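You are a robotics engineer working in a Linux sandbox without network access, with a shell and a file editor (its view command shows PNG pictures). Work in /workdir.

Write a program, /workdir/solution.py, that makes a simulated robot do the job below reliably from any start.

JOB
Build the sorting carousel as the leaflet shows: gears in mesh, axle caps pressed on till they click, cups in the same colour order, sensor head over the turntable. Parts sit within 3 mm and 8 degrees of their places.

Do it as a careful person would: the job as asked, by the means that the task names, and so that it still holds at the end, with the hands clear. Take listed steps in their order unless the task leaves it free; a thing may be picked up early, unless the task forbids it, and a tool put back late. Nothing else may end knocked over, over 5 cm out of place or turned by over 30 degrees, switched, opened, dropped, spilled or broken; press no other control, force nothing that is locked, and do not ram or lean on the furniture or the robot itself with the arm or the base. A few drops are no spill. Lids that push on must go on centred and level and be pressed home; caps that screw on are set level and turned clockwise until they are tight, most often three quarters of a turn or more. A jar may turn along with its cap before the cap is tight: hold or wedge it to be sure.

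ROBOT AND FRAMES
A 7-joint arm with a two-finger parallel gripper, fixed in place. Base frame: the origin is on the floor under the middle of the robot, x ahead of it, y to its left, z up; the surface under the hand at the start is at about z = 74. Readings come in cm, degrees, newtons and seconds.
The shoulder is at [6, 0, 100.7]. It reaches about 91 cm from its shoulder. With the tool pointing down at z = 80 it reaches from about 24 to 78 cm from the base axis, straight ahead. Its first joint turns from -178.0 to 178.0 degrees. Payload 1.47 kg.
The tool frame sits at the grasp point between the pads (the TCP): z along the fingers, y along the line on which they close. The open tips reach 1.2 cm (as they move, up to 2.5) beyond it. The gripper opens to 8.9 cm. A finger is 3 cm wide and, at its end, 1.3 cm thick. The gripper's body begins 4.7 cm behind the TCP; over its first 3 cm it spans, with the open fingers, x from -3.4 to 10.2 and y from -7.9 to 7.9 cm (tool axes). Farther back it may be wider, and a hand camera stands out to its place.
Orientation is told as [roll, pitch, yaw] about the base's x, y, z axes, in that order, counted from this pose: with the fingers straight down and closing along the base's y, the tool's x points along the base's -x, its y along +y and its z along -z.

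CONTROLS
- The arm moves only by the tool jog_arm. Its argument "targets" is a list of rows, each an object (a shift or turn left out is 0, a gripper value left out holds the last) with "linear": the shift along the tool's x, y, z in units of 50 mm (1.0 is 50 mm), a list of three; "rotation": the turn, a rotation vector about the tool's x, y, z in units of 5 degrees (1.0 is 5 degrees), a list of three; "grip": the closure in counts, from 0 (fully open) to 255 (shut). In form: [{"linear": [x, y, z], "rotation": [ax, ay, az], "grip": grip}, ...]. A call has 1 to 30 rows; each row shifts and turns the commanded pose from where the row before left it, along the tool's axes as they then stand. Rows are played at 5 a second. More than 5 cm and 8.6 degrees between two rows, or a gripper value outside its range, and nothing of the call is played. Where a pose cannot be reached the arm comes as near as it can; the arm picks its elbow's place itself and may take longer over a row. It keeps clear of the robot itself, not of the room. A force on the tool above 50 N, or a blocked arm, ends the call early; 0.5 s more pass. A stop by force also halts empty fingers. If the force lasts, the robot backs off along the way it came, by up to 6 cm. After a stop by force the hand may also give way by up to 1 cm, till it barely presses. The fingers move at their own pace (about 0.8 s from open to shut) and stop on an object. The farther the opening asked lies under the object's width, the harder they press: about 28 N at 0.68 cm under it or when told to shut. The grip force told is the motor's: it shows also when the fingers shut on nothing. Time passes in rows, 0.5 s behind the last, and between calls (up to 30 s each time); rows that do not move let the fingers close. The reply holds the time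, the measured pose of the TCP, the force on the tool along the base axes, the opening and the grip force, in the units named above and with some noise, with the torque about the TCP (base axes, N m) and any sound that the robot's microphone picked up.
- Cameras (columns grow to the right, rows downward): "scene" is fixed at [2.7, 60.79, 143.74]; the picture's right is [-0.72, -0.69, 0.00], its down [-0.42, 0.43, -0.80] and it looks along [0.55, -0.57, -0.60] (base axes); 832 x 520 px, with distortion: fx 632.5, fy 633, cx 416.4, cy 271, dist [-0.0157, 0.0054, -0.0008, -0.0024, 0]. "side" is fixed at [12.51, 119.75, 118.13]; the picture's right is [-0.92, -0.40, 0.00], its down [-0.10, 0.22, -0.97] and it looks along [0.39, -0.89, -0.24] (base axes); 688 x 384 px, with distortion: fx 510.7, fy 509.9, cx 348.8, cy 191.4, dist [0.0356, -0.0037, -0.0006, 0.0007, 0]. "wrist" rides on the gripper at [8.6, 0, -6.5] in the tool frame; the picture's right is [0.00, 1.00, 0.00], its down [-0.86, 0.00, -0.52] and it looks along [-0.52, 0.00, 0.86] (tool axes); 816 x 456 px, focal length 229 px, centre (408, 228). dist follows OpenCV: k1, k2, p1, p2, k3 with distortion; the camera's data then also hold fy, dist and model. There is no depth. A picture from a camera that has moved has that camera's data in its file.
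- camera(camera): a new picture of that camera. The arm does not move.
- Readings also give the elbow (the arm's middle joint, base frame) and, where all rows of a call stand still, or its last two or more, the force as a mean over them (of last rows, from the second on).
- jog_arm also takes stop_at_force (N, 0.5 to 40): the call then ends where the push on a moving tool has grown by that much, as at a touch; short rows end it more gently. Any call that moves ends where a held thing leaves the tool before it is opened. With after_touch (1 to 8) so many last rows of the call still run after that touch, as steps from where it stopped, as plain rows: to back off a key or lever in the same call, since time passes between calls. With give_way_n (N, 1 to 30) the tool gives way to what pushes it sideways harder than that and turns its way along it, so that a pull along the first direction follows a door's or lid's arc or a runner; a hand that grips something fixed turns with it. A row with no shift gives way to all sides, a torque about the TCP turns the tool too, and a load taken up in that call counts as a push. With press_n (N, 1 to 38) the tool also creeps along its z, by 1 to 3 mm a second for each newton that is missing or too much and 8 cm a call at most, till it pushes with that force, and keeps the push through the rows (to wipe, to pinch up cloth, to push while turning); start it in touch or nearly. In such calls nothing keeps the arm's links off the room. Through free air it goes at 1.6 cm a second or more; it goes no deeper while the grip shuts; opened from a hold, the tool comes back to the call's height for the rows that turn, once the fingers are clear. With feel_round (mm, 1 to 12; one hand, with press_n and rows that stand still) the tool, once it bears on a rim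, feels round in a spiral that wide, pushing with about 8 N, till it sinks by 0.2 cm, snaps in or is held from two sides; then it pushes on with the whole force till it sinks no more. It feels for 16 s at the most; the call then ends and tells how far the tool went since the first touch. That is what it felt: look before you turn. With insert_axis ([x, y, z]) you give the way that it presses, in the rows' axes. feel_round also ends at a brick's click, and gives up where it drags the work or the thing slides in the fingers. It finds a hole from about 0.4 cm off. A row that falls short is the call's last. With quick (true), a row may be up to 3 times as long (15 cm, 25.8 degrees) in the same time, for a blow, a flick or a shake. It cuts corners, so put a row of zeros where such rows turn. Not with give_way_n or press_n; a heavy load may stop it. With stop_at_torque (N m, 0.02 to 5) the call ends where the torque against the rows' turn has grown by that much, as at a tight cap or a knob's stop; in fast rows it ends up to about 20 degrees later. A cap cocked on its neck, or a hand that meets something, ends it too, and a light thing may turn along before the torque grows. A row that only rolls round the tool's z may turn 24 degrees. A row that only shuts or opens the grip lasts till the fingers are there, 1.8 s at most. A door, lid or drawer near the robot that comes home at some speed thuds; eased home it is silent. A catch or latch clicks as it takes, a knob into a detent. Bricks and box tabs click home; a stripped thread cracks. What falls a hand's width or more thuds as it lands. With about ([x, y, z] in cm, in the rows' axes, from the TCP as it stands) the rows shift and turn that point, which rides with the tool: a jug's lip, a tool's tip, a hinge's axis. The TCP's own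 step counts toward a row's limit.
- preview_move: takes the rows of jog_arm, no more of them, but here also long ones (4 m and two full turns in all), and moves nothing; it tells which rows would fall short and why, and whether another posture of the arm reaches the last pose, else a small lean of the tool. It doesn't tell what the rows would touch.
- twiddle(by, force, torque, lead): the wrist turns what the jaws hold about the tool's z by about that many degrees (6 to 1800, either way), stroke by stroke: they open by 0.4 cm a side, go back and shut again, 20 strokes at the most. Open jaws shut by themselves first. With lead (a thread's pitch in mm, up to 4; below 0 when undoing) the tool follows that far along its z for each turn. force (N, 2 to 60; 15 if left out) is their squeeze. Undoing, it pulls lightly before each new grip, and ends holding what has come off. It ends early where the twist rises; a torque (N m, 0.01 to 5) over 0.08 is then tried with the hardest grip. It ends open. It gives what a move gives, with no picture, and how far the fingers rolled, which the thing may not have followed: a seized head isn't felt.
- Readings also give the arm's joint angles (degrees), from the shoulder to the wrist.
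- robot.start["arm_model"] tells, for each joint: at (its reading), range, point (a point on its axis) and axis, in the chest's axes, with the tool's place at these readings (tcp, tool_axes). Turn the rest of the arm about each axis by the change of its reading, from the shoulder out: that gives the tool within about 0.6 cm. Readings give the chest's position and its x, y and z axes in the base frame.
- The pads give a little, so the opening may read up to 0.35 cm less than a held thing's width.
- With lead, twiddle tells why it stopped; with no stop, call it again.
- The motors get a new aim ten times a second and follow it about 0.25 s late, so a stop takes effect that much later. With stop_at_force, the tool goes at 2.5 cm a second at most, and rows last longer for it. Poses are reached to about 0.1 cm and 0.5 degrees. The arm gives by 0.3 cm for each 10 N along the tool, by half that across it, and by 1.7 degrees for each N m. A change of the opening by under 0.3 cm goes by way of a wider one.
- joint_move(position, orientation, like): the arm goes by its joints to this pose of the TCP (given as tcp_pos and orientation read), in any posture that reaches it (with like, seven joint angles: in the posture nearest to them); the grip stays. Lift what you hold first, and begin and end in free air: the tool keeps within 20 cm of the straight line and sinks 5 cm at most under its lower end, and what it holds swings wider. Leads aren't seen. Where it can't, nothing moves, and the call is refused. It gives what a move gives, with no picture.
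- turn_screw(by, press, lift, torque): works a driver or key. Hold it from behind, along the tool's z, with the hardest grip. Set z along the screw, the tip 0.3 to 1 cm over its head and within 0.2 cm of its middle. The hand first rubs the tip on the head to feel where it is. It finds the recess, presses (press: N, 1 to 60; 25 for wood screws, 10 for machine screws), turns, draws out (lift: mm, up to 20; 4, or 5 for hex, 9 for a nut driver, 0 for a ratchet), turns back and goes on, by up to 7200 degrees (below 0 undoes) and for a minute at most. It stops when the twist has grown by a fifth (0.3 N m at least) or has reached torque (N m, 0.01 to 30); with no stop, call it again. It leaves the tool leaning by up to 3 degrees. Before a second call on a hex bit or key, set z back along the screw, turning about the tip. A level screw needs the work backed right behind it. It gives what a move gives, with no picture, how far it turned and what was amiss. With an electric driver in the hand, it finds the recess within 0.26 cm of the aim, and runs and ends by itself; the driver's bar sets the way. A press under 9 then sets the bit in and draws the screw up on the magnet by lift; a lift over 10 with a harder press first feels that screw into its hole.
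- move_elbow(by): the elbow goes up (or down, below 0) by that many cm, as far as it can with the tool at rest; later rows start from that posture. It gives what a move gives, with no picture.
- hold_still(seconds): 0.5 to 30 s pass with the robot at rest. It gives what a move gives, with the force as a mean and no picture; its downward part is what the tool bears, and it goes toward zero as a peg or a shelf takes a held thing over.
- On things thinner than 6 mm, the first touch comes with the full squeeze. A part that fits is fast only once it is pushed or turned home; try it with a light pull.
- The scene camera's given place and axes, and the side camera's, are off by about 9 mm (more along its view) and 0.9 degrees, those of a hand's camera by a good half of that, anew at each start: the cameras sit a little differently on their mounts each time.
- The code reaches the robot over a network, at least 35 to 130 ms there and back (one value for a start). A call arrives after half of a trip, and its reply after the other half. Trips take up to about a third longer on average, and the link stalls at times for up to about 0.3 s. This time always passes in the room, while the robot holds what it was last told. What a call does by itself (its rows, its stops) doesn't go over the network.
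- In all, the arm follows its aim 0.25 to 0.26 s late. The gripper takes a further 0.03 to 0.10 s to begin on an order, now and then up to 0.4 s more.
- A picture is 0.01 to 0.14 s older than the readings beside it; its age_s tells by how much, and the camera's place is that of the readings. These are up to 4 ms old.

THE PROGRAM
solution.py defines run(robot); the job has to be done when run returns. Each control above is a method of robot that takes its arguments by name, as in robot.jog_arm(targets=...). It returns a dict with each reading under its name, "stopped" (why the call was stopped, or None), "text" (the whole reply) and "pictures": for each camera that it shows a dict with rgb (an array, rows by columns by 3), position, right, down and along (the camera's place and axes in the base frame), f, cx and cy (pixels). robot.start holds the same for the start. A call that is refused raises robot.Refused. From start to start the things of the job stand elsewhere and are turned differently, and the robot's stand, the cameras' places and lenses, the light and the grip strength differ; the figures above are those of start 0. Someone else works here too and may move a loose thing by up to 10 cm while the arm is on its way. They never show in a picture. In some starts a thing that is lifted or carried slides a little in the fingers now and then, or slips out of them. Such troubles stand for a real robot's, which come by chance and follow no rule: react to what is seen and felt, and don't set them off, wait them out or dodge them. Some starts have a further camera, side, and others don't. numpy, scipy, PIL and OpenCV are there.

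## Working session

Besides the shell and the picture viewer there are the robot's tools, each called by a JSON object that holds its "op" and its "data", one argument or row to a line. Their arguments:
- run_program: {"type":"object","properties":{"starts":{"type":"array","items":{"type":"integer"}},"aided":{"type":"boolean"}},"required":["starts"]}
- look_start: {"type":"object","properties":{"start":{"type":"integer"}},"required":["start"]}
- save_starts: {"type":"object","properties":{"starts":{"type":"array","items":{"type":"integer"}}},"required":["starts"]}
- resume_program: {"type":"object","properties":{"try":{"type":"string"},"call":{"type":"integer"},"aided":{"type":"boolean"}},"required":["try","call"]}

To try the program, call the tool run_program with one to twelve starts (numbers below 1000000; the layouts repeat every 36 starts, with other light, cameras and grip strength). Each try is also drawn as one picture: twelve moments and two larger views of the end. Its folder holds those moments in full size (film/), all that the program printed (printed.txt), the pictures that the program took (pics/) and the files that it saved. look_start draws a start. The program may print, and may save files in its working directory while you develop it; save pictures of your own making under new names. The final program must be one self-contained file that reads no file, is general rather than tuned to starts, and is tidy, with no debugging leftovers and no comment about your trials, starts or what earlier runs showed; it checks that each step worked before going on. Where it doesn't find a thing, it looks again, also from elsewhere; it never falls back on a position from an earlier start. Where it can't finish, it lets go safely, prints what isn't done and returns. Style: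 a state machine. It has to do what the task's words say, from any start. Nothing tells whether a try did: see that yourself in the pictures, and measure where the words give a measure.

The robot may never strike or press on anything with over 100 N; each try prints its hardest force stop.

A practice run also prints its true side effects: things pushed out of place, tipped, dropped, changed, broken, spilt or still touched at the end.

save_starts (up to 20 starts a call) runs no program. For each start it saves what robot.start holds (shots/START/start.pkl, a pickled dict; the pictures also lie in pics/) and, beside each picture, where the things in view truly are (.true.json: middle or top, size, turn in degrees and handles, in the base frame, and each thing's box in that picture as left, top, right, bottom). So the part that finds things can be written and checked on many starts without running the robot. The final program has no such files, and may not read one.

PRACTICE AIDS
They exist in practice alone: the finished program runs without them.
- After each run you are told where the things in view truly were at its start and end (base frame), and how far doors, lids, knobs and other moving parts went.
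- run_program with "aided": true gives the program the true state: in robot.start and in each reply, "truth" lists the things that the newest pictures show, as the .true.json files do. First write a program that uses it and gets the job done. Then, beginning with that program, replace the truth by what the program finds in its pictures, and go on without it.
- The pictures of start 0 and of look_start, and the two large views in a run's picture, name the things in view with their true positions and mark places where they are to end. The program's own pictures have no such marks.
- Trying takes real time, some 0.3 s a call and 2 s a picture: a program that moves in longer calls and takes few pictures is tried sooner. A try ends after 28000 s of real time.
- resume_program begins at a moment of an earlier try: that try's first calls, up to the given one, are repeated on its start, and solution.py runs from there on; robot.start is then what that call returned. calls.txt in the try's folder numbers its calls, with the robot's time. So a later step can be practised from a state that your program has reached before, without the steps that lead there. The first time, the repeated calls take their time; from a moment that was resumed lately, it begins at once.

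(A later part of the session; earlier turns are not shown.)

{"op": "run_program", "data": {
  "starts": [29,34,85,86,87,88,89,90,91,92,93,94]
}}

```text
start 29: the program ran to its end; ended at 771 s after 355 calls; force stops 0; side effects: none; picture: runs/034_start29/film.png
truly, at the start (base frame, cm): large gear middle [65.6, -27.7, 75.9], turned -155.0 degrees; medium gear middle [50.6, -38.8, 74.5], turned 71.0 degrees; small gear middle [65.8, -39.7, 74.5], turned 169.0 degrees; pinion middle [54.9, -15.7, 75.9], turned -106.0 degrees; brass bush middle [37.1, 8.3, 74.7], turned -122.0 degrees; brass bush middle [61.0, -15.1, 74.7], turned 59.0 degrees; brass bush middle [44.8, 1.7, 74.7], turned -63.0 degrees; brass bush middle [42.1, -22.3, 74.7], turned -20.0 degrees; turntable middle [66.0, 39.3, 75.5], turned 124.0 degrees; red sorting cup middle [52.4, 22.6, 75.2], turned 132.0 degrees; green sorting cup middle [46.6, 29.3, 75.2], turned 9.0 degrees; blue sorting cup middle [37.9, 21.4, 75.2], turned -135.0 degrees; yellow sorting cup middle [43.2, 36.8, 75.2], turned 131.0 degrees; crank handle middle [51.1, -23.3, 75.8], turned -180.0 degrees; square mast middle [38.1, -17.1, 74.7], turned 3.0 degrees; sensor head middle [46.5, -14.4, 75.2], turned -103.0 degrees
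truly, at the end (base frame, cm): large gear middle [61.0, 8.2, 78.3], turned -90.0 degrees; medium gear middle [59.0, 2.0, 76.9], turned -20.0 degrees; small gear middle [62.0, -1.3, 76.9], turned 109.0 degrees; pinion middle [60.2, -4.7, 78.3], turned -3.0 degrees; brass bush middle [60.2, -4.7, 75.7], turned -147.0 degrees; brass bush middle [61.0, 8.2, 75.7], turned 7.0 degrees; brass bush middle [59.0, 2.0, 75.7], turned -90.0 degrees; turntable middle [61.0, 8.2, 80.8], turned 179.0 degrees; red sorting cup middle [64.0, 5.2, 81.0], turned 72.0 degrees; green sorting cup middle [64.1, 11.2, 81.0], turned 24.0 degrees; blue sorting cup middle [58.0, 11.2, 81.0], turned 149.0 degrees; yellow sorting cup middle [57.9, 5.2, 81.0], turned 129.0 degrees; crank handle middle [58.8, -4.7, 81.1], turned 177.0 degrees; square mast middle [61.0, 16.7, 80.1], turned 180.0 degrees; sensor head middle [61.0, 14.3, 84.5], turned -90.0 degrees; axle cap middle [61.0, 8.2, 83.2], turned 38.0 degrees
The carousel is built.
real 1240 calls 354

start 34: the program ran to its end; ended at 794 s after 373 calls; force stops 0; side effects: none; picture: runs/034_start34/film.png
truly, at the start (base frame, cm): large gear middle [68.4, -18.2, 75.9], turned 143.0 degrees; medium gear middle [63.0, -40.7, 74.5], turned 96.0 degrees; small gear middle [52.4, -32.6, 74.5], turned 9.0 degrees; pinion middle [49.6, -13.9, 75.9], turned -176.0 degrees; brass bush middle [44.1, -8.2, 74.7], turned 94.0 degrees; brass bush middle [75.5, -4.1, 74.7], turned 69.0 degrees; brass bush middle [53.4, 10.0, 74.7], turned -14.0 degrees; brass bush middle [49.4, 3.6, 74.7], turned -100.0 degrees; turntable middle [68.9, 34.3, 75.5], turned -75.0 degrees; red sorting cup middle [45.2, 34.5, 75.2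], turned -98.0 degrees; green sorting cup middle [55.4, 35.6, 75.2], turned 5.0 degrees; blue sorting cup middle [43.3, 13.7, 75.2], turned 164.0 degrees; yellow sorting cup middle [51.3, 16.9, 75.2], turned 59.0 degrees; crank handle middle [58.9, -26.6, 75.8], turned -79.0 degrees; square mast middle [43.8, -21.0, 74.7], turned 8.0 degrees; sensor head middle [46.9, -2.2, 75.2], turned -152.0 degrees
truly, at the end (base frame, cm): large gear middle [66.0, 8.2, 78.3], turned 1.0 degrees; medium gear middle [64.0, 2.0, 76.9], turned -77.0 degrees; small gear middle [67.0, -1.4, 76.9], turned -27.0 degrees; pinion middle [65.3, -4.7, 78.3], turned 0.0 degrees; brass bush middle [65.2, -4.7, 75.7], turned 92.0 degrees; brass bush middle [66.0, 8.2, 75.7], turned 4.0 degrees; brass bush middle [64.0, 2.0, 75.7], turned -25.0 degrees; brass bush middle [67.0, -1.4, 75.7], turned -99.0 degrees; turntable middle [66.0, 8.2, 80.8], turned 180.0 degrees; red sorting cup middle [69.0, 5.2, 81.0], turned 170.0 degrees; green sorting cup middle [69.1, 11.2, 81.0], turned 34.0 degrees; blue sorting cup middle [63.0, 11.2, 81.0], turned 105.0 degrees; yellow sorting cup middle [63.0, 5.2, 81.0], turned 89.0 degrees; crank handle middle [63.8, -4.8, 81.1], turned 180.0 degrees; square mast middle [66.0, 16.7, 80.1], turned 180.0 degrees; sensor head middle [66.0, 14.4, 84.5], turned -90.0 degrees
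The carousel is built.
real 1215 calls 372

start 85: the program ran to its end; ended at 745 s after 343 calls; force stops 0; side effects: none; picture: runs/034_start85/film.png
truly, at the start (base frame, cm): large gear middle [68.7, -24.3, 75.9], turned 87.0 degrees; medium gear middle [55.3, -43.1, 74.5], turned -139.0 degrees; small gear middle [66.8, -39.2, 74.5], turned 86.0 degrees; pinion middle [43.5, -29.5, 75.9], turned 160.0 degrees; brass bush middle [72.5, -1.3, 74.7], turned 67.0 degrees; brass bush middle [47.4, 11.3, 74.7], turned 23.0 degrees; brass bush middle [58.8, -18.8, 74.7], turned -153.0 degrees; brass bush middle [50.1, -27.1, 74.7], turned 40.0 degrees; turntable middle [58.8, 32.0, 75.5], turned 78.0 degrees; red sorting cup middle [41.2, 40.3, 75.2], turned -57.0 degrees; green sorting cup middle [69.5, 19.5, 75.2], turned 23.0 degrees; blue sorting cup middle [47.1, 4.7, 75.2], turned 88.0 degrees; yellow sorting cup middle [44.0, 24.3, 75.2], turned 47.0 degrees; crank handle middle [44.1, -13.8, 75.8], turned 26.0 degrees; square mast middle [38.2, -23.7, 74.7], turned 0.0 degrees; sensor head middle [40.9, -38.2, 75.2], turned 157.0 degrees
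truly, at the end (base frame, cm): large gear middle [61.0, 3.2, 78.3], turned -90.0 degrees; medium gear middle [59.0, -3.0, 76.9], turned 125.0 degrees; small gear middle [62.0, -6.4, 76.9], turned 62.0 degrees; pinion middle [60.2, -9.7, 78.3], turned -1.0 degrees; brass bush middle [61.0, 3.2, 75.7], turned 102.0 degrees; brass bush middle [62.0, -6.4, 75.7], turned 4.0 degrees; brass bush middle [59.0, -3.0, 75.7], turned 148.0 degrees; brass bush middle [60.2, -9.7, 75.7], turned 41.0 degrees; turntable middle [61.0, 3.2, 80.8], turned 1.0 degrees; red sorting cup middle [64.1, 0.1, 81.0], turned -146.0 degrees; green sorting cup middle [64.0, 6.2, 81.0], turned 53.0 degrees; blue sorting cup middle [58.0, 6.1, 81.0], turned 45.0 degrees; yellow sorting cup middle [58.1, 0.2, 81.0], turned 62.0 degrees; crank handle middle [58.8, -9.6, 81.1], turned 179.0 degrees; square mast middle [61.0, 11.7, 80.1], turned -180.0 degrees; sensor head middle [61.0, 9.3, 84.5], turned -90.0 degrees
The carousel is built.
real 1201 calls 342

start 86: the program ran to its end; ended at 866 s after 388 calls; force stops 0; side effects: none; picture: runs/034_start86/film.png
truly, at the start (base frame, cm): large gear middle [58.8, -13.8, 75.9], turned 154.0 degrees; medium gear middle [75.9, -40.8, 74.5], turned 67.0 degrees; small gear middle [59.5, -27.1, 74.5], turned 12.0 degrees; pinion middle [48.1, -24.2, 75.9], turned -52.0 degrees; brass bush middle [50.3, 11.3, 74.7], turned 105.0 degrees; brass bush middle [49.3, -35.3, 74.7], turned 127.0 degrees; brass bush middle [60.1, -4.2, 74.7], turned 150.0 degrees; brass bush middle [46.4, -14.7, 74.7], turned -34.0 degrees; turntable middle [82.5, 26.1, 75.5], turned -56.0 degrees; red sorting cup middle [54.6, 17.5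, 75.2], turned -72.0 degrees; green sorting cup middle [58.4, 7.1, 75.2], turned -123.0 degrees; blue sorting cup middle [67.7, 15.5, 75.2], turned -13.0 degrees; yellow sorting cup middle [55.1, 26.6, 75.2], turned -73.0 degrees; crank handle middle [56.2, -47.3, 75.8], turned -66.0 degrees; square mast middle [60.2, -37.6, 74.7], turned 28.0 degrees; sensor head middle [69.8, -24.8, 75.2], turned -74.0 degrees
truly, at the end (base frame, cm): large gear middle [71.0, -1.8, 78.3], turned 1.0 degrees; medium gear middle [69.0, -8.0, 76.9], turned -166.0 degrees; small gear middle [72.0, -11.4, 76.9], turned -26.0 degrees; pinion middle [70.2, -14.7, 78.3], turned 180.0 degrees; brass bush middle [69.0, -8.0, 75.7], turned -75.0 degrees; brass bush middle [72.0, -11.4, 75.7], turned 176.0 degrees; brass bush middle [71.0, -1.8, 75.7], turned -150.0 degrees; brass bush middle [70.2, -14.7, 75.7], turned -60.0 degrees; turntable middle [71.0, -1.8, 80.8], turned 0.0 degrees; red sorting cup middle [74.0, -4.9, 81.0], turned 17.0 degrees; green sorting cup middle [74.1, 1.2, 81.0], turned -117.0 degrees; blue sorting cup middle [68.0, 1.2, 81.0], turned -72.0 degrees; yellow sorting cup middle [68.0, -4.8, 81.0], turned -73.0 degrees; crank handle middle [68.8, -14.8, 81.1], turned 180.0 degrees; square mast middle [71.0, 6.7, 80.1], turned 180.0 degrees; sensor head middle [71.0, 4.3, 84.5], turned -90.0 degrees
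large gear: the part is not to be seen on its seat
The carousel is built.
real 1385 calls 387

start 87: the program ran to its end; ended at 1142 s after 475 calls; force stops 0; side effects: none; picture: runs/034_start87/film.png
truly, at the start (base frame, cm): large gear middle [64.0, -17.5, 75.9], turned 17.0 degrees; medium gear middle [60.2, -31.7, 74.5], turned -37.0 degrees; small gear middle [44.7, -27.8, 74.5], turned -136.0 degrees; pinion middle [40.6, -34.8, 75.9], turned -85.0 degrees; brass bush middle [64.9, 26.5, 74.7], turned 174.0 degrees; brass bush middle [44.9, 18.7, 74.7], turned 132.0 degrees; brass bush middle [56.0, -24.6, 74.7], turned 98.0 degrees; brass bush middle [38.7, 11.4, 74.7], turned -26.0 degrees; turntable middle [64.9, 38.3, 75.5], turned 18.0 degrees; red sorting cup middle [41.5, 45.9, 75.2], turned 39.0 degrees; green sorting cup middle [38.6, 25.7, 75.2], turned -1.0 degrees; blue sorting cup middle [34.5, 17.5, 75.2], turned 23.0 degrees; yellow sorting cup middle [46.5, -2.3, 75.2], turned 20.0 degrees; crank handle middle [40.2, -13.2, 75.8], turned 73.0 degrees; square mast middle [34.1, -21.1, 74.7], turned 3.0 degrees; sensor head middle [38.9, 4.0, 75.2], turned 84.0 degrees
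truly, at the end (base frame, cm): large gear middle [56.0, 8.2, 78.3], turned 89.0 degrees; medium gear middle [54.0, 1.9, 76.9], turned -109.0 degrees; small gear middle [57.0, -1.4, 76.9], turned -141.0 degrees; pinion middle [55.2, -4.7, 78.3], turned 0.0 degrees; brass bush middle [54.0, 2.0, 75.7], turned 116.0 degrees; brass bush middle [56.0, 8.2, 75.7], turned 68.0 degrees; brass bush middle [55.2, -4.7, 75.7], turned 131.0 degrees; brass bush middle [57.0, -1.4, 75.7], turned -164.0 degrees; turntable middle [56.0, 8.2, 80.8], turned 88.0 degrees; red sorting cup middle [59.0, 5.0, 81.0], turned 24.0 degrees; green sorting cup middle [59.1, 11.1, 81.0], turned -3.0 degrees; blue sorting cup middle [53.1, 11.3, 81.0], turned -54.0 degrees; yellow sorting cup middle [52.9, 5.3, 81.0], turned 78.0 degrees; crank handle middle [53.8, -4.6, 81.1], turned 180.0 degrees; square mast middle [56.0, 16.6, 80.1], turned 90.0 degrees; sensor head middle [56.0, 14.3, 84.5], turned -90.0 degrees
bush for the small gear: the arm did not get there (stopped in row 11: the held thing left the tool; the commanded pose is now the measured one)
small gear: the arm did not get there (stopped in row 8: the held thing left the tool; the commanded pose is now the measured one)
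mast: the arm did not get there (stopped in row 22: the held thing left the tool; the commanded pose is now the measured one)
The carousel is built.
real 1583 calls 474

start 88: the program ran to its end; ended at 803 s after 388 calls; force stops 0; side effects: none; picture: runs/034_start88/film.png
truly, at the start (base frame, cm): large gear middle [66.8, -20.8, 75.9], turned -86.0 degrees; medium gear middle [55.6, -24.8, 74.5], turned 1.0 degrees; small gear middle [68.0, -38.6, 74.5], turned -166.0 degrees; pinion middle [56.5, -14.6, 75.9], turned -24.0 degrees; brass bush middle [48.8, 6.2, 74.7], turned -136.0 degrees; brass bush middle [65.7, 21.9, 74.7], turned 39.0 degrees; brass bush middle [37.7, -3.6, 74.7], turned -165.0 degrees; brass bush middle [45.3, -6.9, 74.7], turned -59.0 degrees; turntable middle [70.4, 39.7, 75.5], turned -133.0 degrees; red sorting cup middle [39.3, 25.4, 75.2], turned -76.0 degrees; green sorting cup middle [48.5, 30.4, 75.2], turned 21.0 degrees; blue sorting cup middle [55.8, 26.1, 75.2], turned -122.0 degrees; yellow sorting cup middle [40.8, 6.1, 75.2], turned -78.0 degrees; crank handle middle [45.1, -32.9, 75.8], turned 42.0 degrees; square mast middle [39.5, -20.1, 74.7], turned 0.0 degrees; sensor head middle [45.3, -20.0, 75.2], turned -119.0 degrees
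truly, at the end (base frame, cm): large gear middle [61.0, 8.2, 78.3], turned 0.0 degrees; medium gear middle [59.0, 2.0, 76.9], turned -74.0 degrees; small gear middle [62.0, -1.4, 76.9], turned 154.0 degrees; pinion middle [60.3, -4.7, 78.3], turned -2.0 degrees; brass bush middle [59.0, 2.0, 75.7], turned 139.0 degrees; brass bush middle [61.0, 8.2, 75.7], turned 19.0 degrees; brass bush middle [60.2, -4.7, 75.7], turned -179.0 degrees; brass bush middle [62.0, -1.4, 75.7], turned -123.0 degrees; turntable middle [61.0, 8.2, 80.8], turned -89.0 degrees; red sorting cup middle [64.2, 5.2, 81.0], turned -165.0 degrees; green sorting cup middle [64.0, 11.3, 81.0], turned 53.0 degrees; blue sorting cup middle [58.0, 11.1, 81.0], turned 164.0 degrees; yellow sorting cup middle [58.1, 5.1, 81.0], turned -48.0 degrees; crank handle middle [58.8, -4.7, 81.1], turned 178.0 degrees; square mast middle [61.0, 16.6, 80.1], turned 180.0 degrees; sensor head middle [61.0, 14.3, 84.5], turned -90.0 degrees
The carousel is built.
real 1264 calls 387

start 89: the program ran to its end; ended at 770 s after 365 calls; force stops 0; side effects: none; picture: runs/034_start89/film.png
truly, at the start (base frame, cm): large gear middle [66.6, -24.9, 75.9], turned 25.0 degrees; medium gear middle [64.6, -36.1, 74.5], turned -14.0 degrees; small gear middle [54.4, -44.8, 74.5], turned 110.0 degrees; pinion middle [41.5, -40.3, 75.9], turned 102.0 degrees; brass bush middle [72.4, -15.5, 74.7], turned 54.0 degrees; brass bush middle [38.7, 22.4, 74.7], turned -29.0 degrees; brass bush middle [47.9, -6.7, 74.7], turned -95.0 degrees; brass bush middle [50.1, -38.9, 74.7], turned -93.0 degrees; turntable middle [68.8, 25.7, 75.5], turned 107.0 degrees; red sorting cup middle [40.4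, 9.2, 75.2], turned -5.0 degrees; green sorting cup middle [47.6, 0.0, 75.2], turned 56.0 degrees; blue sorting cup middle [46.7, 11.6, 75.2], turned -10.0 degrees; yellow sorting cup middle [42.5, 35.4, 75.2], turned -86.0 degrees; crank handle middle [41.2, -10.9, 75.8], turned -143.0 degrees; square mast middle [36.5, -30.7, 74.7], turned -1.0 degrees; sensor head middle [54.6, -28.9, 75.2], turned 136.0 degrees
truly, at the end (base frame, cm): large gear middle [61.0, -1.8, 78.3], turned 90.0 degrees; medium gear middle [59.0, -8.0, 76.9], turned -92.0 degrees; small gear middle [62.0, -11.4, 76.9], turned 86.0 degrees; pinion middle [60.2, -14.7, 78.3], turned -2.0 degrees; brass bush middle [61.0, -1.8, 75.7], turned 115.0 degrees; brass bush middle [62.0, -11.4, 75.7], turned -150.0 degrees; brass bush middle [59.0, -8.1, 75.7], turned -165.0 degrees; brass bush middle [60.2, -14.7, 75.7], turned -86.0 degrees; turntable middle [61.0, -1.8, 80.8], turned -180.0 degrees; red sorting cup middle [64.1, -4.8, 81.0], turned -95.0 degrees; green sorting cup middle [64.1, 1.2, 81.0], turned 86.0 degrees; blue sorting cup middle [58.0, 1.2, 81.0], turned -70.0 degrees; yellow sorting cup middle [58.0, -4.9, 81.0], turned -87.0 degrees; crank handle middle [58.8, -14.6, 81.1], turned 179.0 degrees; square mast middle [61.0, 6.6, 80.1], turned 180.0 degrees; sensor head middle [61.0, 4.3, 84.5], turned -90.0 degrees
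The carousel is built.
real 1204 calls 364

start 90: the program ran to its end; ended at 981 s after 439 calls; force stops 0; side effects: none; picture: runs/034_start90/film.png
truly, at the start (base frame, cm): large gear middle [72.6, -30.2, 75.9], turned -32.0 degrees; medium gear middle [66.6, -56.3, 74.5], turned -74.0 degrees; small gear middle [50.0, -26.6, 74.5], turned 144.0 degrees; pinion middle [68.0, -44.4, 75.9], turned 73.0 degrees; brass bush middle [40.5, 7.3, 74.7], turned -161.0 degrees; brass bush middle [52.2, -15.9, 74.7], turned -50.0 degrees; brass bush middle [62.8, -37.1, 74.7], turned -55.0 degrees; brass bush middle [58.5, -32.2, 74.7], turned -38.0 degrees; turntable middle [68.4, 18.9, 75.5], turned -100.0 degrees; red sorting cup middle [51.9, -0.5, 75.2], turned -25.0 degrees; green sorting cup middle [44.4, 12.8, 75.2], turned 89.0 degrees; blue sorting cup middle [45.1, 28.2, 75.2], turned -53.0 degrees; yellow sorting cup middle [56.1, 26.0, 75.2], turned -27.0 degrees; crank handle middle [54.6, -39.4, 75.8], turned -3.0 degrees; square mast middle [42.7, -37.7, 74.7], turned 15.0 degrees; sensor head middle [45.6, -53.0, 75.2], turned -177.0 degrees
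truly, at the end (base frame, cm): large gear middle [66.0, -6.8, 78.3], turned -90.0 degrees; medium gear middle [64.0, -13.0, 76.9], turned 52.0 degrees; small gear middle [67.0, -16.3, 76.9], turned 108.0 degrees; pinion middle [65.3, -19.7, 78.3], turned 0.0 degrees; brass bush middle [65.2, -19.7, 75.7], turned 134.0 degrees; brass bush middle [66.0, -6.8, 75.7], turned -140.0 degrees; brass bush middle [67.0, -16.4, 75.7], turned -36.0 degrees; brass bush middle [64.0, -13.0, 75.7], turned 9.0 degrees; turntable middle [66.0, -6.8, 80.8], turned 179.0 degrees; red sorting cup middle [69.0, -9.9, 81.0], turned -101.0 degrees; green sorting cup middle [69.1, -3.8, 81.0], turned 120.0 degrees; blue sorting cup middle [62.9, -3.7, 81.0], turned -128.0 degrees; yellow sorting cup middle [63.0, -9.8, 81.0], turned -12.0 degrees; crank handle middle [63.8, -19.8, 81.1], turned -180.0 degrees; square mast middle [66.0, 1.7, 80.1], turned 180.0 degrees; sensor head middle [66.0, -0.7, 84.5], turned -90.0 degrees
cap for the medium gear: nothing of the right width is between the fingers
sensor head: the arm did not get there (stopped in row 16: the held thing left the tool; the commanded pose is now the measured one)
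The carousel is built.
real 1436 calls 438

start 91: the program ran to its end; ended at 979 s after 427 calls; force stops 0; side effects: none; picture: runs/034_start91/film.png
truly, at the start (base frame, cm): large gear middle [65.2, -17.4, 75.9], turned 151.0 degrees; medium gear middle [66.7, -39.0, 74.5], turned 28.0 degrees; small gear middle [57.5, -28.8, 74.5], turned 26.0 degrees; pinion middle [49.5, -39.0, 75.9], turned 76.0 degrees; brass bush middle [46.8, -11.9, 74.7], turned -89.0 degrees; brass bush middle [37.9, -11.2, 74.7], turned 37.0 degrees; brass bush middle [48.3, -30.1, 74.7], turned -87.0 degrees; brass bush middle [43.9, 0.2, 74.7], turned 21.0 degrees; turntable middle [58.3, 31.9, 75.5], turned -4.0 degrees; red sorting cup middle [40.1, 28.5, 75.2], turned 103.0 degrees; green sorting cup middle [54.2, 43.6, 75.2], turned 6.0 degrees; blue sorting cup middle [69.5, 26.7, 75.2], turned 170.0 degrees; yellow sorting cup middle [48.3, 13.6, 75.2], turned 142.0 degrees; crank handle middle [39.8, 8.3, 75.8], turned 10.0 degrees; square mast middle [39.3, -22.1, 74.7], turned 18.0 degrees; sensor head middle [57.1, -37.6, 75.2], turned 72.0 degrees
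truly, at the end (base frame, cm): large gear middle [61.0, 8.2, 78.3], turned -3.0 degrees; medium gear middle [59.0, 2.0, 76.9], turned -52.0 degrees; small gear middle [62.0, -1.4, 76.9], turned -6.0 degrees; pinion middle [60.2, -4.7, 78.3], turned 178.0 degrees; brass bush middle [61.0, 8.2, 75.7], turned -130.0 degrees; brass bush middle [59.0, 2.0, 75.7], turned 40.0 degrees; brass bush middle [60.2, -4.7, 75.7], turned -53.0 degrees; brass bush middle [62.0, -1.4, 75.7], turned 27.0 degrees; turntable middle [61.0, 8.2, 80.8], turned -91.0 degrees; red sorting cup middle [64.1, 5.1, 81.0], turned 12.0 degrees; green sorting cup middle [64.1, 11.2, 81.0], turned 50.0 degrees; blue sorting cup middle [58.0, 11.2, 81.0], turned 79.0 degrees; yellow sorting cup middle [57.9, 5.1, 81.0], turned -147.0 degrees; crank handle middle [58.8, -4.7, 81.1], turned 178.0 degrees; square mast middle [61.0, 16.6, 80.1], turned 180.0 degrees; sensor head middle [61.0, 14.3, 84.5], turned -90.0 degrees
large gear: the arm did not get there (stopped in row 14: the held thing left the tool; the commanded pose is now the measured one)
yellow cup: the arm did not get there (stopped in row 10: the held thing left the tool; the commanded pose is now the measured one)
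The carousel is built.
real 1492 calls 426

start 92: the program ran to its end; ended at 779 s after 351 calls; force stops 0; side effects: none; picture: runs/034_start92/film.png
truly, at the start (base frame, cm): large gear middle [60.2, -26.3, 75.9], turned 142.0 degrees; medium gear middle [63.8, -42.1, 74.5], turned -95.0 degrees; small gear middle [49.6, -36.0, 74.5], turned 108.0 degrees; pinion middle [44.1, -7.7, 75.9], turned -102.0 degrees; brass bush middle [37.4, 2.8, 74.7], turned 37.0 degrees; brass bush middle [42.7, -21.2, 74.7], turned -118.0 degrees; brass bush middle [37.0, -11.2, 74.7], turned -111.0 degrees; brass bush middle [38.5, -46.5, 74.7], turned 96.0 degrees; turntable middle [58.9, 31.5, 75.5], turned 179.0 degrees; red sorting cup middle [38.2, 23.4, 75.2], turned -22.0 degrees; green sorting cup middle [54.6, 18.2, 75.2], turned 157.0 degrees; blue sorting cup middle [30.9, 29.6, 75.2], turned 166.0 degrees; yellow sorting cup middle [47.7, 38.1, 75.2], turned -59.0 degrees; crank handle middle [52.9, -43.2, 75.8], turned 148.0 degrees; square mast middle [31.9, -29.1, 74.7], turned -11.0 degrees; sensor head middle [37.5, -39.5, 75.2], turned -131.0 degrees
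truly, at the end (base frame, cm): large gear middle [56.0, 3.2, 78.3], turned -1.0 degrees; medium gear middle [54.0, -3.1, 76.9], turned -179.0 degrees; small gear middle [57.0, -6.4, 76.9], turned 85.0 degrees; pinion middle [55.3, -9.7, 78.3], turned 178.0 degrees; brass bush middle [54.0, -3.0, 75.7], turned -114.0 degrees; brass bush middle [56.0, 3.2, 75.7], turned -27.0 degrees; brass bush middle [57.0, -6.4, 75.7], turned -89.0 degrees; turntable middle [56.0, 3.2, 80.8], turned 90.0 degrees; red sorting cup middle [59.1, 0.1, 81.0], turned -112.0 degrees; green sorting cup middle [59.1, 6.2, 81.0], turned 149.0 degrees; blue sorting cup middle [53.0, 6.1, 81.0], turned 78.0 degrees; yellow sorting cup middle [53.0, 0.1, 81.0], turned -36.0 degrees; crank handle middle [53.8, -9.7, 81.1], turned 178.0 degrees; square mast middle [56.0, 11.6, 80.1], turned 180.0 degrees; sensor head middle [56.0, 9.3, 84.5], turned -90.0 degrees; axle cap middle [57.0, -6.4, 78.3], turned 0.0 degrees
The carousel is built.
real 1232 calls 350

start 93: the program ran to its end; ended at 908 s after 403 calls; force stops 0; side effects: none; picture: runs/034_start93/film.png
truly, at the start (base frame, cm): large gear middle [45.0, -49.0, 75.9], turned -94.0 degrees; medium gear middle [34.7, -45.0, 74.5], turned -47.0 degrees; small gear middle [43.2, -20.2, 74.5], turned 144.0 degrees; pinion middle [43.4, -9.2, 75.9], turned -125.0 degrees; brass bush middle [50.7, 16.2, 74.7], turned -159.0 degrees; brass bush middle [38.0, -1.3, 74.7], turned 58.0 degrees; brass bush middle [57.0, 18.7, 74.7], turned -5.0 degrees; brass bush middle [48.1, -27.3, 74.7], turned 95.0 degrees; turntable middle [68.1, 25.4, 75.5], turned 165.0 degrees; red sorting cup middle [49.5, 22.9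, 75.2], turned 38.0 degrees; green sorting cup middle [42.0, 5.5, 75.2], turned -132.0 degrees; blue sorting cup middle [41.8, 32.4, 75.2], turned 55.0 degrees; yellow sorting cup middle [36.0, -8.4, 75.2], turned -63.0 degrees; crank handle middle [56.3, -37.9, 75.8], turned -88.0 degrees; square mast middle [35.5, -31.9, 74.7], turned 7.0 degrees; sensor head middle [34.9, -19.3, 75.2], turned -132.0 degrees
truly, at the end (base frame, cm): large gear middle [56.0, -1.8, 78.3], turned 90.0 degrees; medium gear middle [54.0, -8.0, 76.9], turned -109.0 degrees; small gear middle [57.0, -11.4, 76.9], turned 106.0 degrees; pinion middle [55.2, -14.7, 78.3], turned 179.0 degrees; brass bush middle [56.0, -1.8, 75.7], turned -103.0 degrees; brass bush middle [55.2, -14.7, 75.7], turned 16.0 degrees; brass bush middle [57.0, -11.4, 75.7], turned -121.0 degrees; brass bush middle [54.0, -8.0, 75.7], turned 32.0 degrees; turntable middle [56.0, -1.8, 80.8], turned 91.0 degrees; red sorting cup middle [59.2, -4.7, 81.0], turned -53.0 degrees; green sorting cup middle [59.0, 1.3, 81.0], turned -131.0 degrees; blue sorting cup middle [53.0, 1.1, 81.0], turned -17.0 degrees; yellow sorting cup middle [53.1, -4.9, 81.0], turned -3.0 degrees; crank handle middle [53.9, -14.6, 81.1], turned 179.0 degrees; square mast middle [56.0, 6.6, 80.1], turned 180.0 degrees; sensor head middle [56.0, 4.3, 84.5], turned -90.0 degrees
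cap for the medium gear: nothing of the right width is between the fingers
blue cup: the part has slid too far in the fingers
The carousel is built.
real 1367 calls 402

start 94: the program ran to its end; ended at 818 s after 384 calls; force stops 0; side effects: none; picture: runs/034_start94/film.png
truly, at the start (base frame, cm): large gear middle [65.2, -19.8, 75.9], turned -66.0 degrees; medium gear middle [62.5, -38.4, 74.5], turned -3.0 degrees; small gear middle [45.2, -29.2, 74.5], turned 144.0 degrees; pinion middle [54.9, -20.0, 75.9], turned 166.0 degrees; brass bush middle [31.8, 24.2, 74.7], turned -110.0 degrees; brass bush middle [37.0, -10.1, 74.7], turned -52.0 degrees; brass bush middle [54.9, 21.3, 74.7], turned 11.0 degrees; brass bush middle [59.2, -31.8, 74.7], turned 146.0 degrees; turntable middle [52.5, 32.0, 75.5], turned 92.0 degrees; red sorting cup middle [39.1, 27.6, 75.2], turned -99.0 degrees; green sorting cup middle [41.3, 13.6, 75.2], turned 100.0 degrees; blue sorting cup middle [67.5, 16.8, 75.2], turned 113.0 degrees; yellow sorting cup middle [37.6, 4.8, 75.2], turned -26.0 degrees; crank handle middle [47.8, -46.9, 75.8], turned -24.0 degrees; square mast middle [33.6, -22.4, 74.7], turned 16.0 degrees; sensor head middle [41.8, -37.4, 75.2], turned 62.0 degrees
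truly, at the end (base frame, cm): large gear middle [56.0, 3.2, 78.3], turned 0.0 degrees; medium gear middle [54.0, -3.0, 76.9], turned -74.0 degrees; small gear middle [57.0, -6.4, 76.9], turned 130.0 degrees; pinion middle [55.2, -9.7, 78.3], turned 180.0 degrees; brass bush middle [57.0, -6.4, 75.7], turned -158.0 degrees; brass bush middle [54.0, -3.0, 75.7], turned 170.0 degrees; brass bush middle [56.0, 3.2, 75.7], turned 39.0 degrees; brass bush middle [55.2, -9.7, 75.7], turned 143.0 degrees; turntable middle [56.0, 3.2, 80.8], turned -1.0 degrees; red sorting cup middle [59.0, 0.1, 81.0], turned 169.0 degrees; green sorting cup middle [59.1, 6.1, 81.0], turned 130.0 degrees; blue sorting cup middle [53.1, 6.2, 81.0], turned 53.0 degrees; yellow sorting cup middle [53.0, 0.2, 81.0], turned 3.0 degrees; crank handle middle [53.8, -9.7, 81.1], turned 180.0 degrees; square mast middle [56.0, 11.6, 80.1], turned 180.0 degrees; sensor head middle [56.0, 9.3, 84.5], turned -90.0 degrees
The carousel is built.
real 1233 calls 383
```

```bash
cd /workdir; cp -r src tmp/src_034; ls runs | tail -15; grep -lE "leant|heard: .*pop" runs/034_*/log.txt; dev/sum.sh $(cd runs; ls -d 034_*) | grep -E '^==|!!|FEEL' | cut -c1-220
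```

```text
033_start82
033_start83
033_start84
034_start29
034_start34
034_start85
034_start86
034_start87
034_start88
034_start89
034_start90
034_start91
034_start92
034_start93
034_start94
== 034_start29
== 034_start34
small: I0.95 A0.98/c2.53/l0 C#128 c1.79 0.93/0.93 FEEL g-0.05 K#138 [0.97 0.51 0.28]
== 034_start85
== 034_start86
medium: !!the part is not to be seen on its seat!! E#118 0.82/a0/z2.46 I0.84 A0.97/c3.20/l30 C#129 c0.17 0.83/0.80 g0.00 K#137 [0.94 0.92 0.77]
crank: I0.70 A0.84/c0.74/l0 C#241 c0.61 0.51/0.52 FEEL g-0.02 K#251 [0.56 0.61 0.34]
== 034_start87
bush small: A0.97/c0.94/l0 C#62 c0.72 / !!the arm did not get there (stopped in ro!! E#73 0.92/a89/z-0.00 R7.15/l-6>0/a90 <put_down85> E#93 0.94/a89/z0.00 R3.71/l-7>58/a26 <put_down103> E#111 0.88/a0/z0.00 A0.93/c0.94/l0
small: I0.97 A0.94/c2.68/l10 C#179 c2.16 / !!the arm did not get there (stopped in ro!! E#190 0.92/a0/z0.00 I0.93 A0.95/c2.69/l10 C#200 c2.05 0.86/0.88 g-0.04 K#210 [0.93 0.92 0.33]
mast: A0.90/c0.44/l35 C#416 c0.00 / !!the arm did not get there (stopped in ro!! E#444 0.98/a0/z0.00 A0.78/c5.25/l35 C#451 c0.00 / g0.05 K#457 [0.97 0.96 0.91]
== 034_start88
== 034_start89
== 034_start90
cap medium: A1.00/c1.46/l0 !!nothing of the right width is between th!! E#175 0.98/a0/z0.00 A1.00/c1.56/l0 C#183 c1.02 1.00/1.00 g-0.10 s-0.22 K#193 [0.9 0.9 0.42]
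crank: I0.79 A0.83/c0.72/l0 C#245 c0.32 0.85/0.85 FEEL g-0.02 K#259 [0.7 0.69 0.34]
sensor head: A0.88/c0.12/l0 C#393 c0.00 / !!the arm did not get there (stopped in ro!! E#418 0.94/a0/z0.00 A0.99/c0.30/l0 C#426 c0.00 0.87/0.85 g0.18 K#436 [0.99 0.81 0.29]
== 034_start91
large: A0.78/c0.13/l0 C#92 c0.00 / !!the arm did not get there (stopped in ro!! E#103 0.79/a0/z0.00 A0.81/c0.13/l0 C#112 c0.00 0.76/0.78 g0.00 K#120 [0.9 0.23 0.21]
small: I0.94 A0.89/c2.38/l0 C#151 c1.64 0.83/0.83 FEEL g-0.08 K#163 [0.96 0.29 0.23]
crank: I0.73 A0.78/c0.73/l0 C#253 c0.54 0.66/0.67 FEEL g0.00 K#264 [0.65 0.64 0.48]
yellow cup: I0.56 A0.78/c0.93/l0 C#362 c1.02 / !!the arm did not get there (stopped in ro!! E#373 0.86/a0/zcup] I0.56 A0.75/c0.91/l0 C#382 c0.60 0.76/0.79 g0.00 K#390 [0.92 0.86 0.24]
== 034_start92
turntable: I0.79 A0.76/c0.14/l0 C#185 c0.00 0.28/0.30 FEEL g0.04 K#193 [0.81 0.8 0.18]
crank: I0.73 A0.80/c0.75/l0 C#203 c0.41 0.64/0.75 FEEL g-0.00 K#213 [0.63 0.61 0.33]
== 034_start93
cap medium: A1.00/c1.46/l0 !!nothing of the right width is between th!! E#168 1.00/a0/z0.00 A1.00/c1.48/l0 C#175 c0.82 0.77/1.00 C#178 c0.77 0.86/0.84 g-0.07 s-0.25 K#187 [1.0 1.0 0.24]
blue cup: I0.75 A0.84/c0.91/l0 C#320 c0.60 0.10/0.70 C#320 c32.58 / !!the part has slid too far in the fingers!! <put_down326> E#334 0.77/a0/z0.00 I0.73 A0.80/c0.91/l0 C#345 c0.77 0.70/0.74 g0.02 K#353 [0.76 0.76 0.27]
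== 034_start94
```

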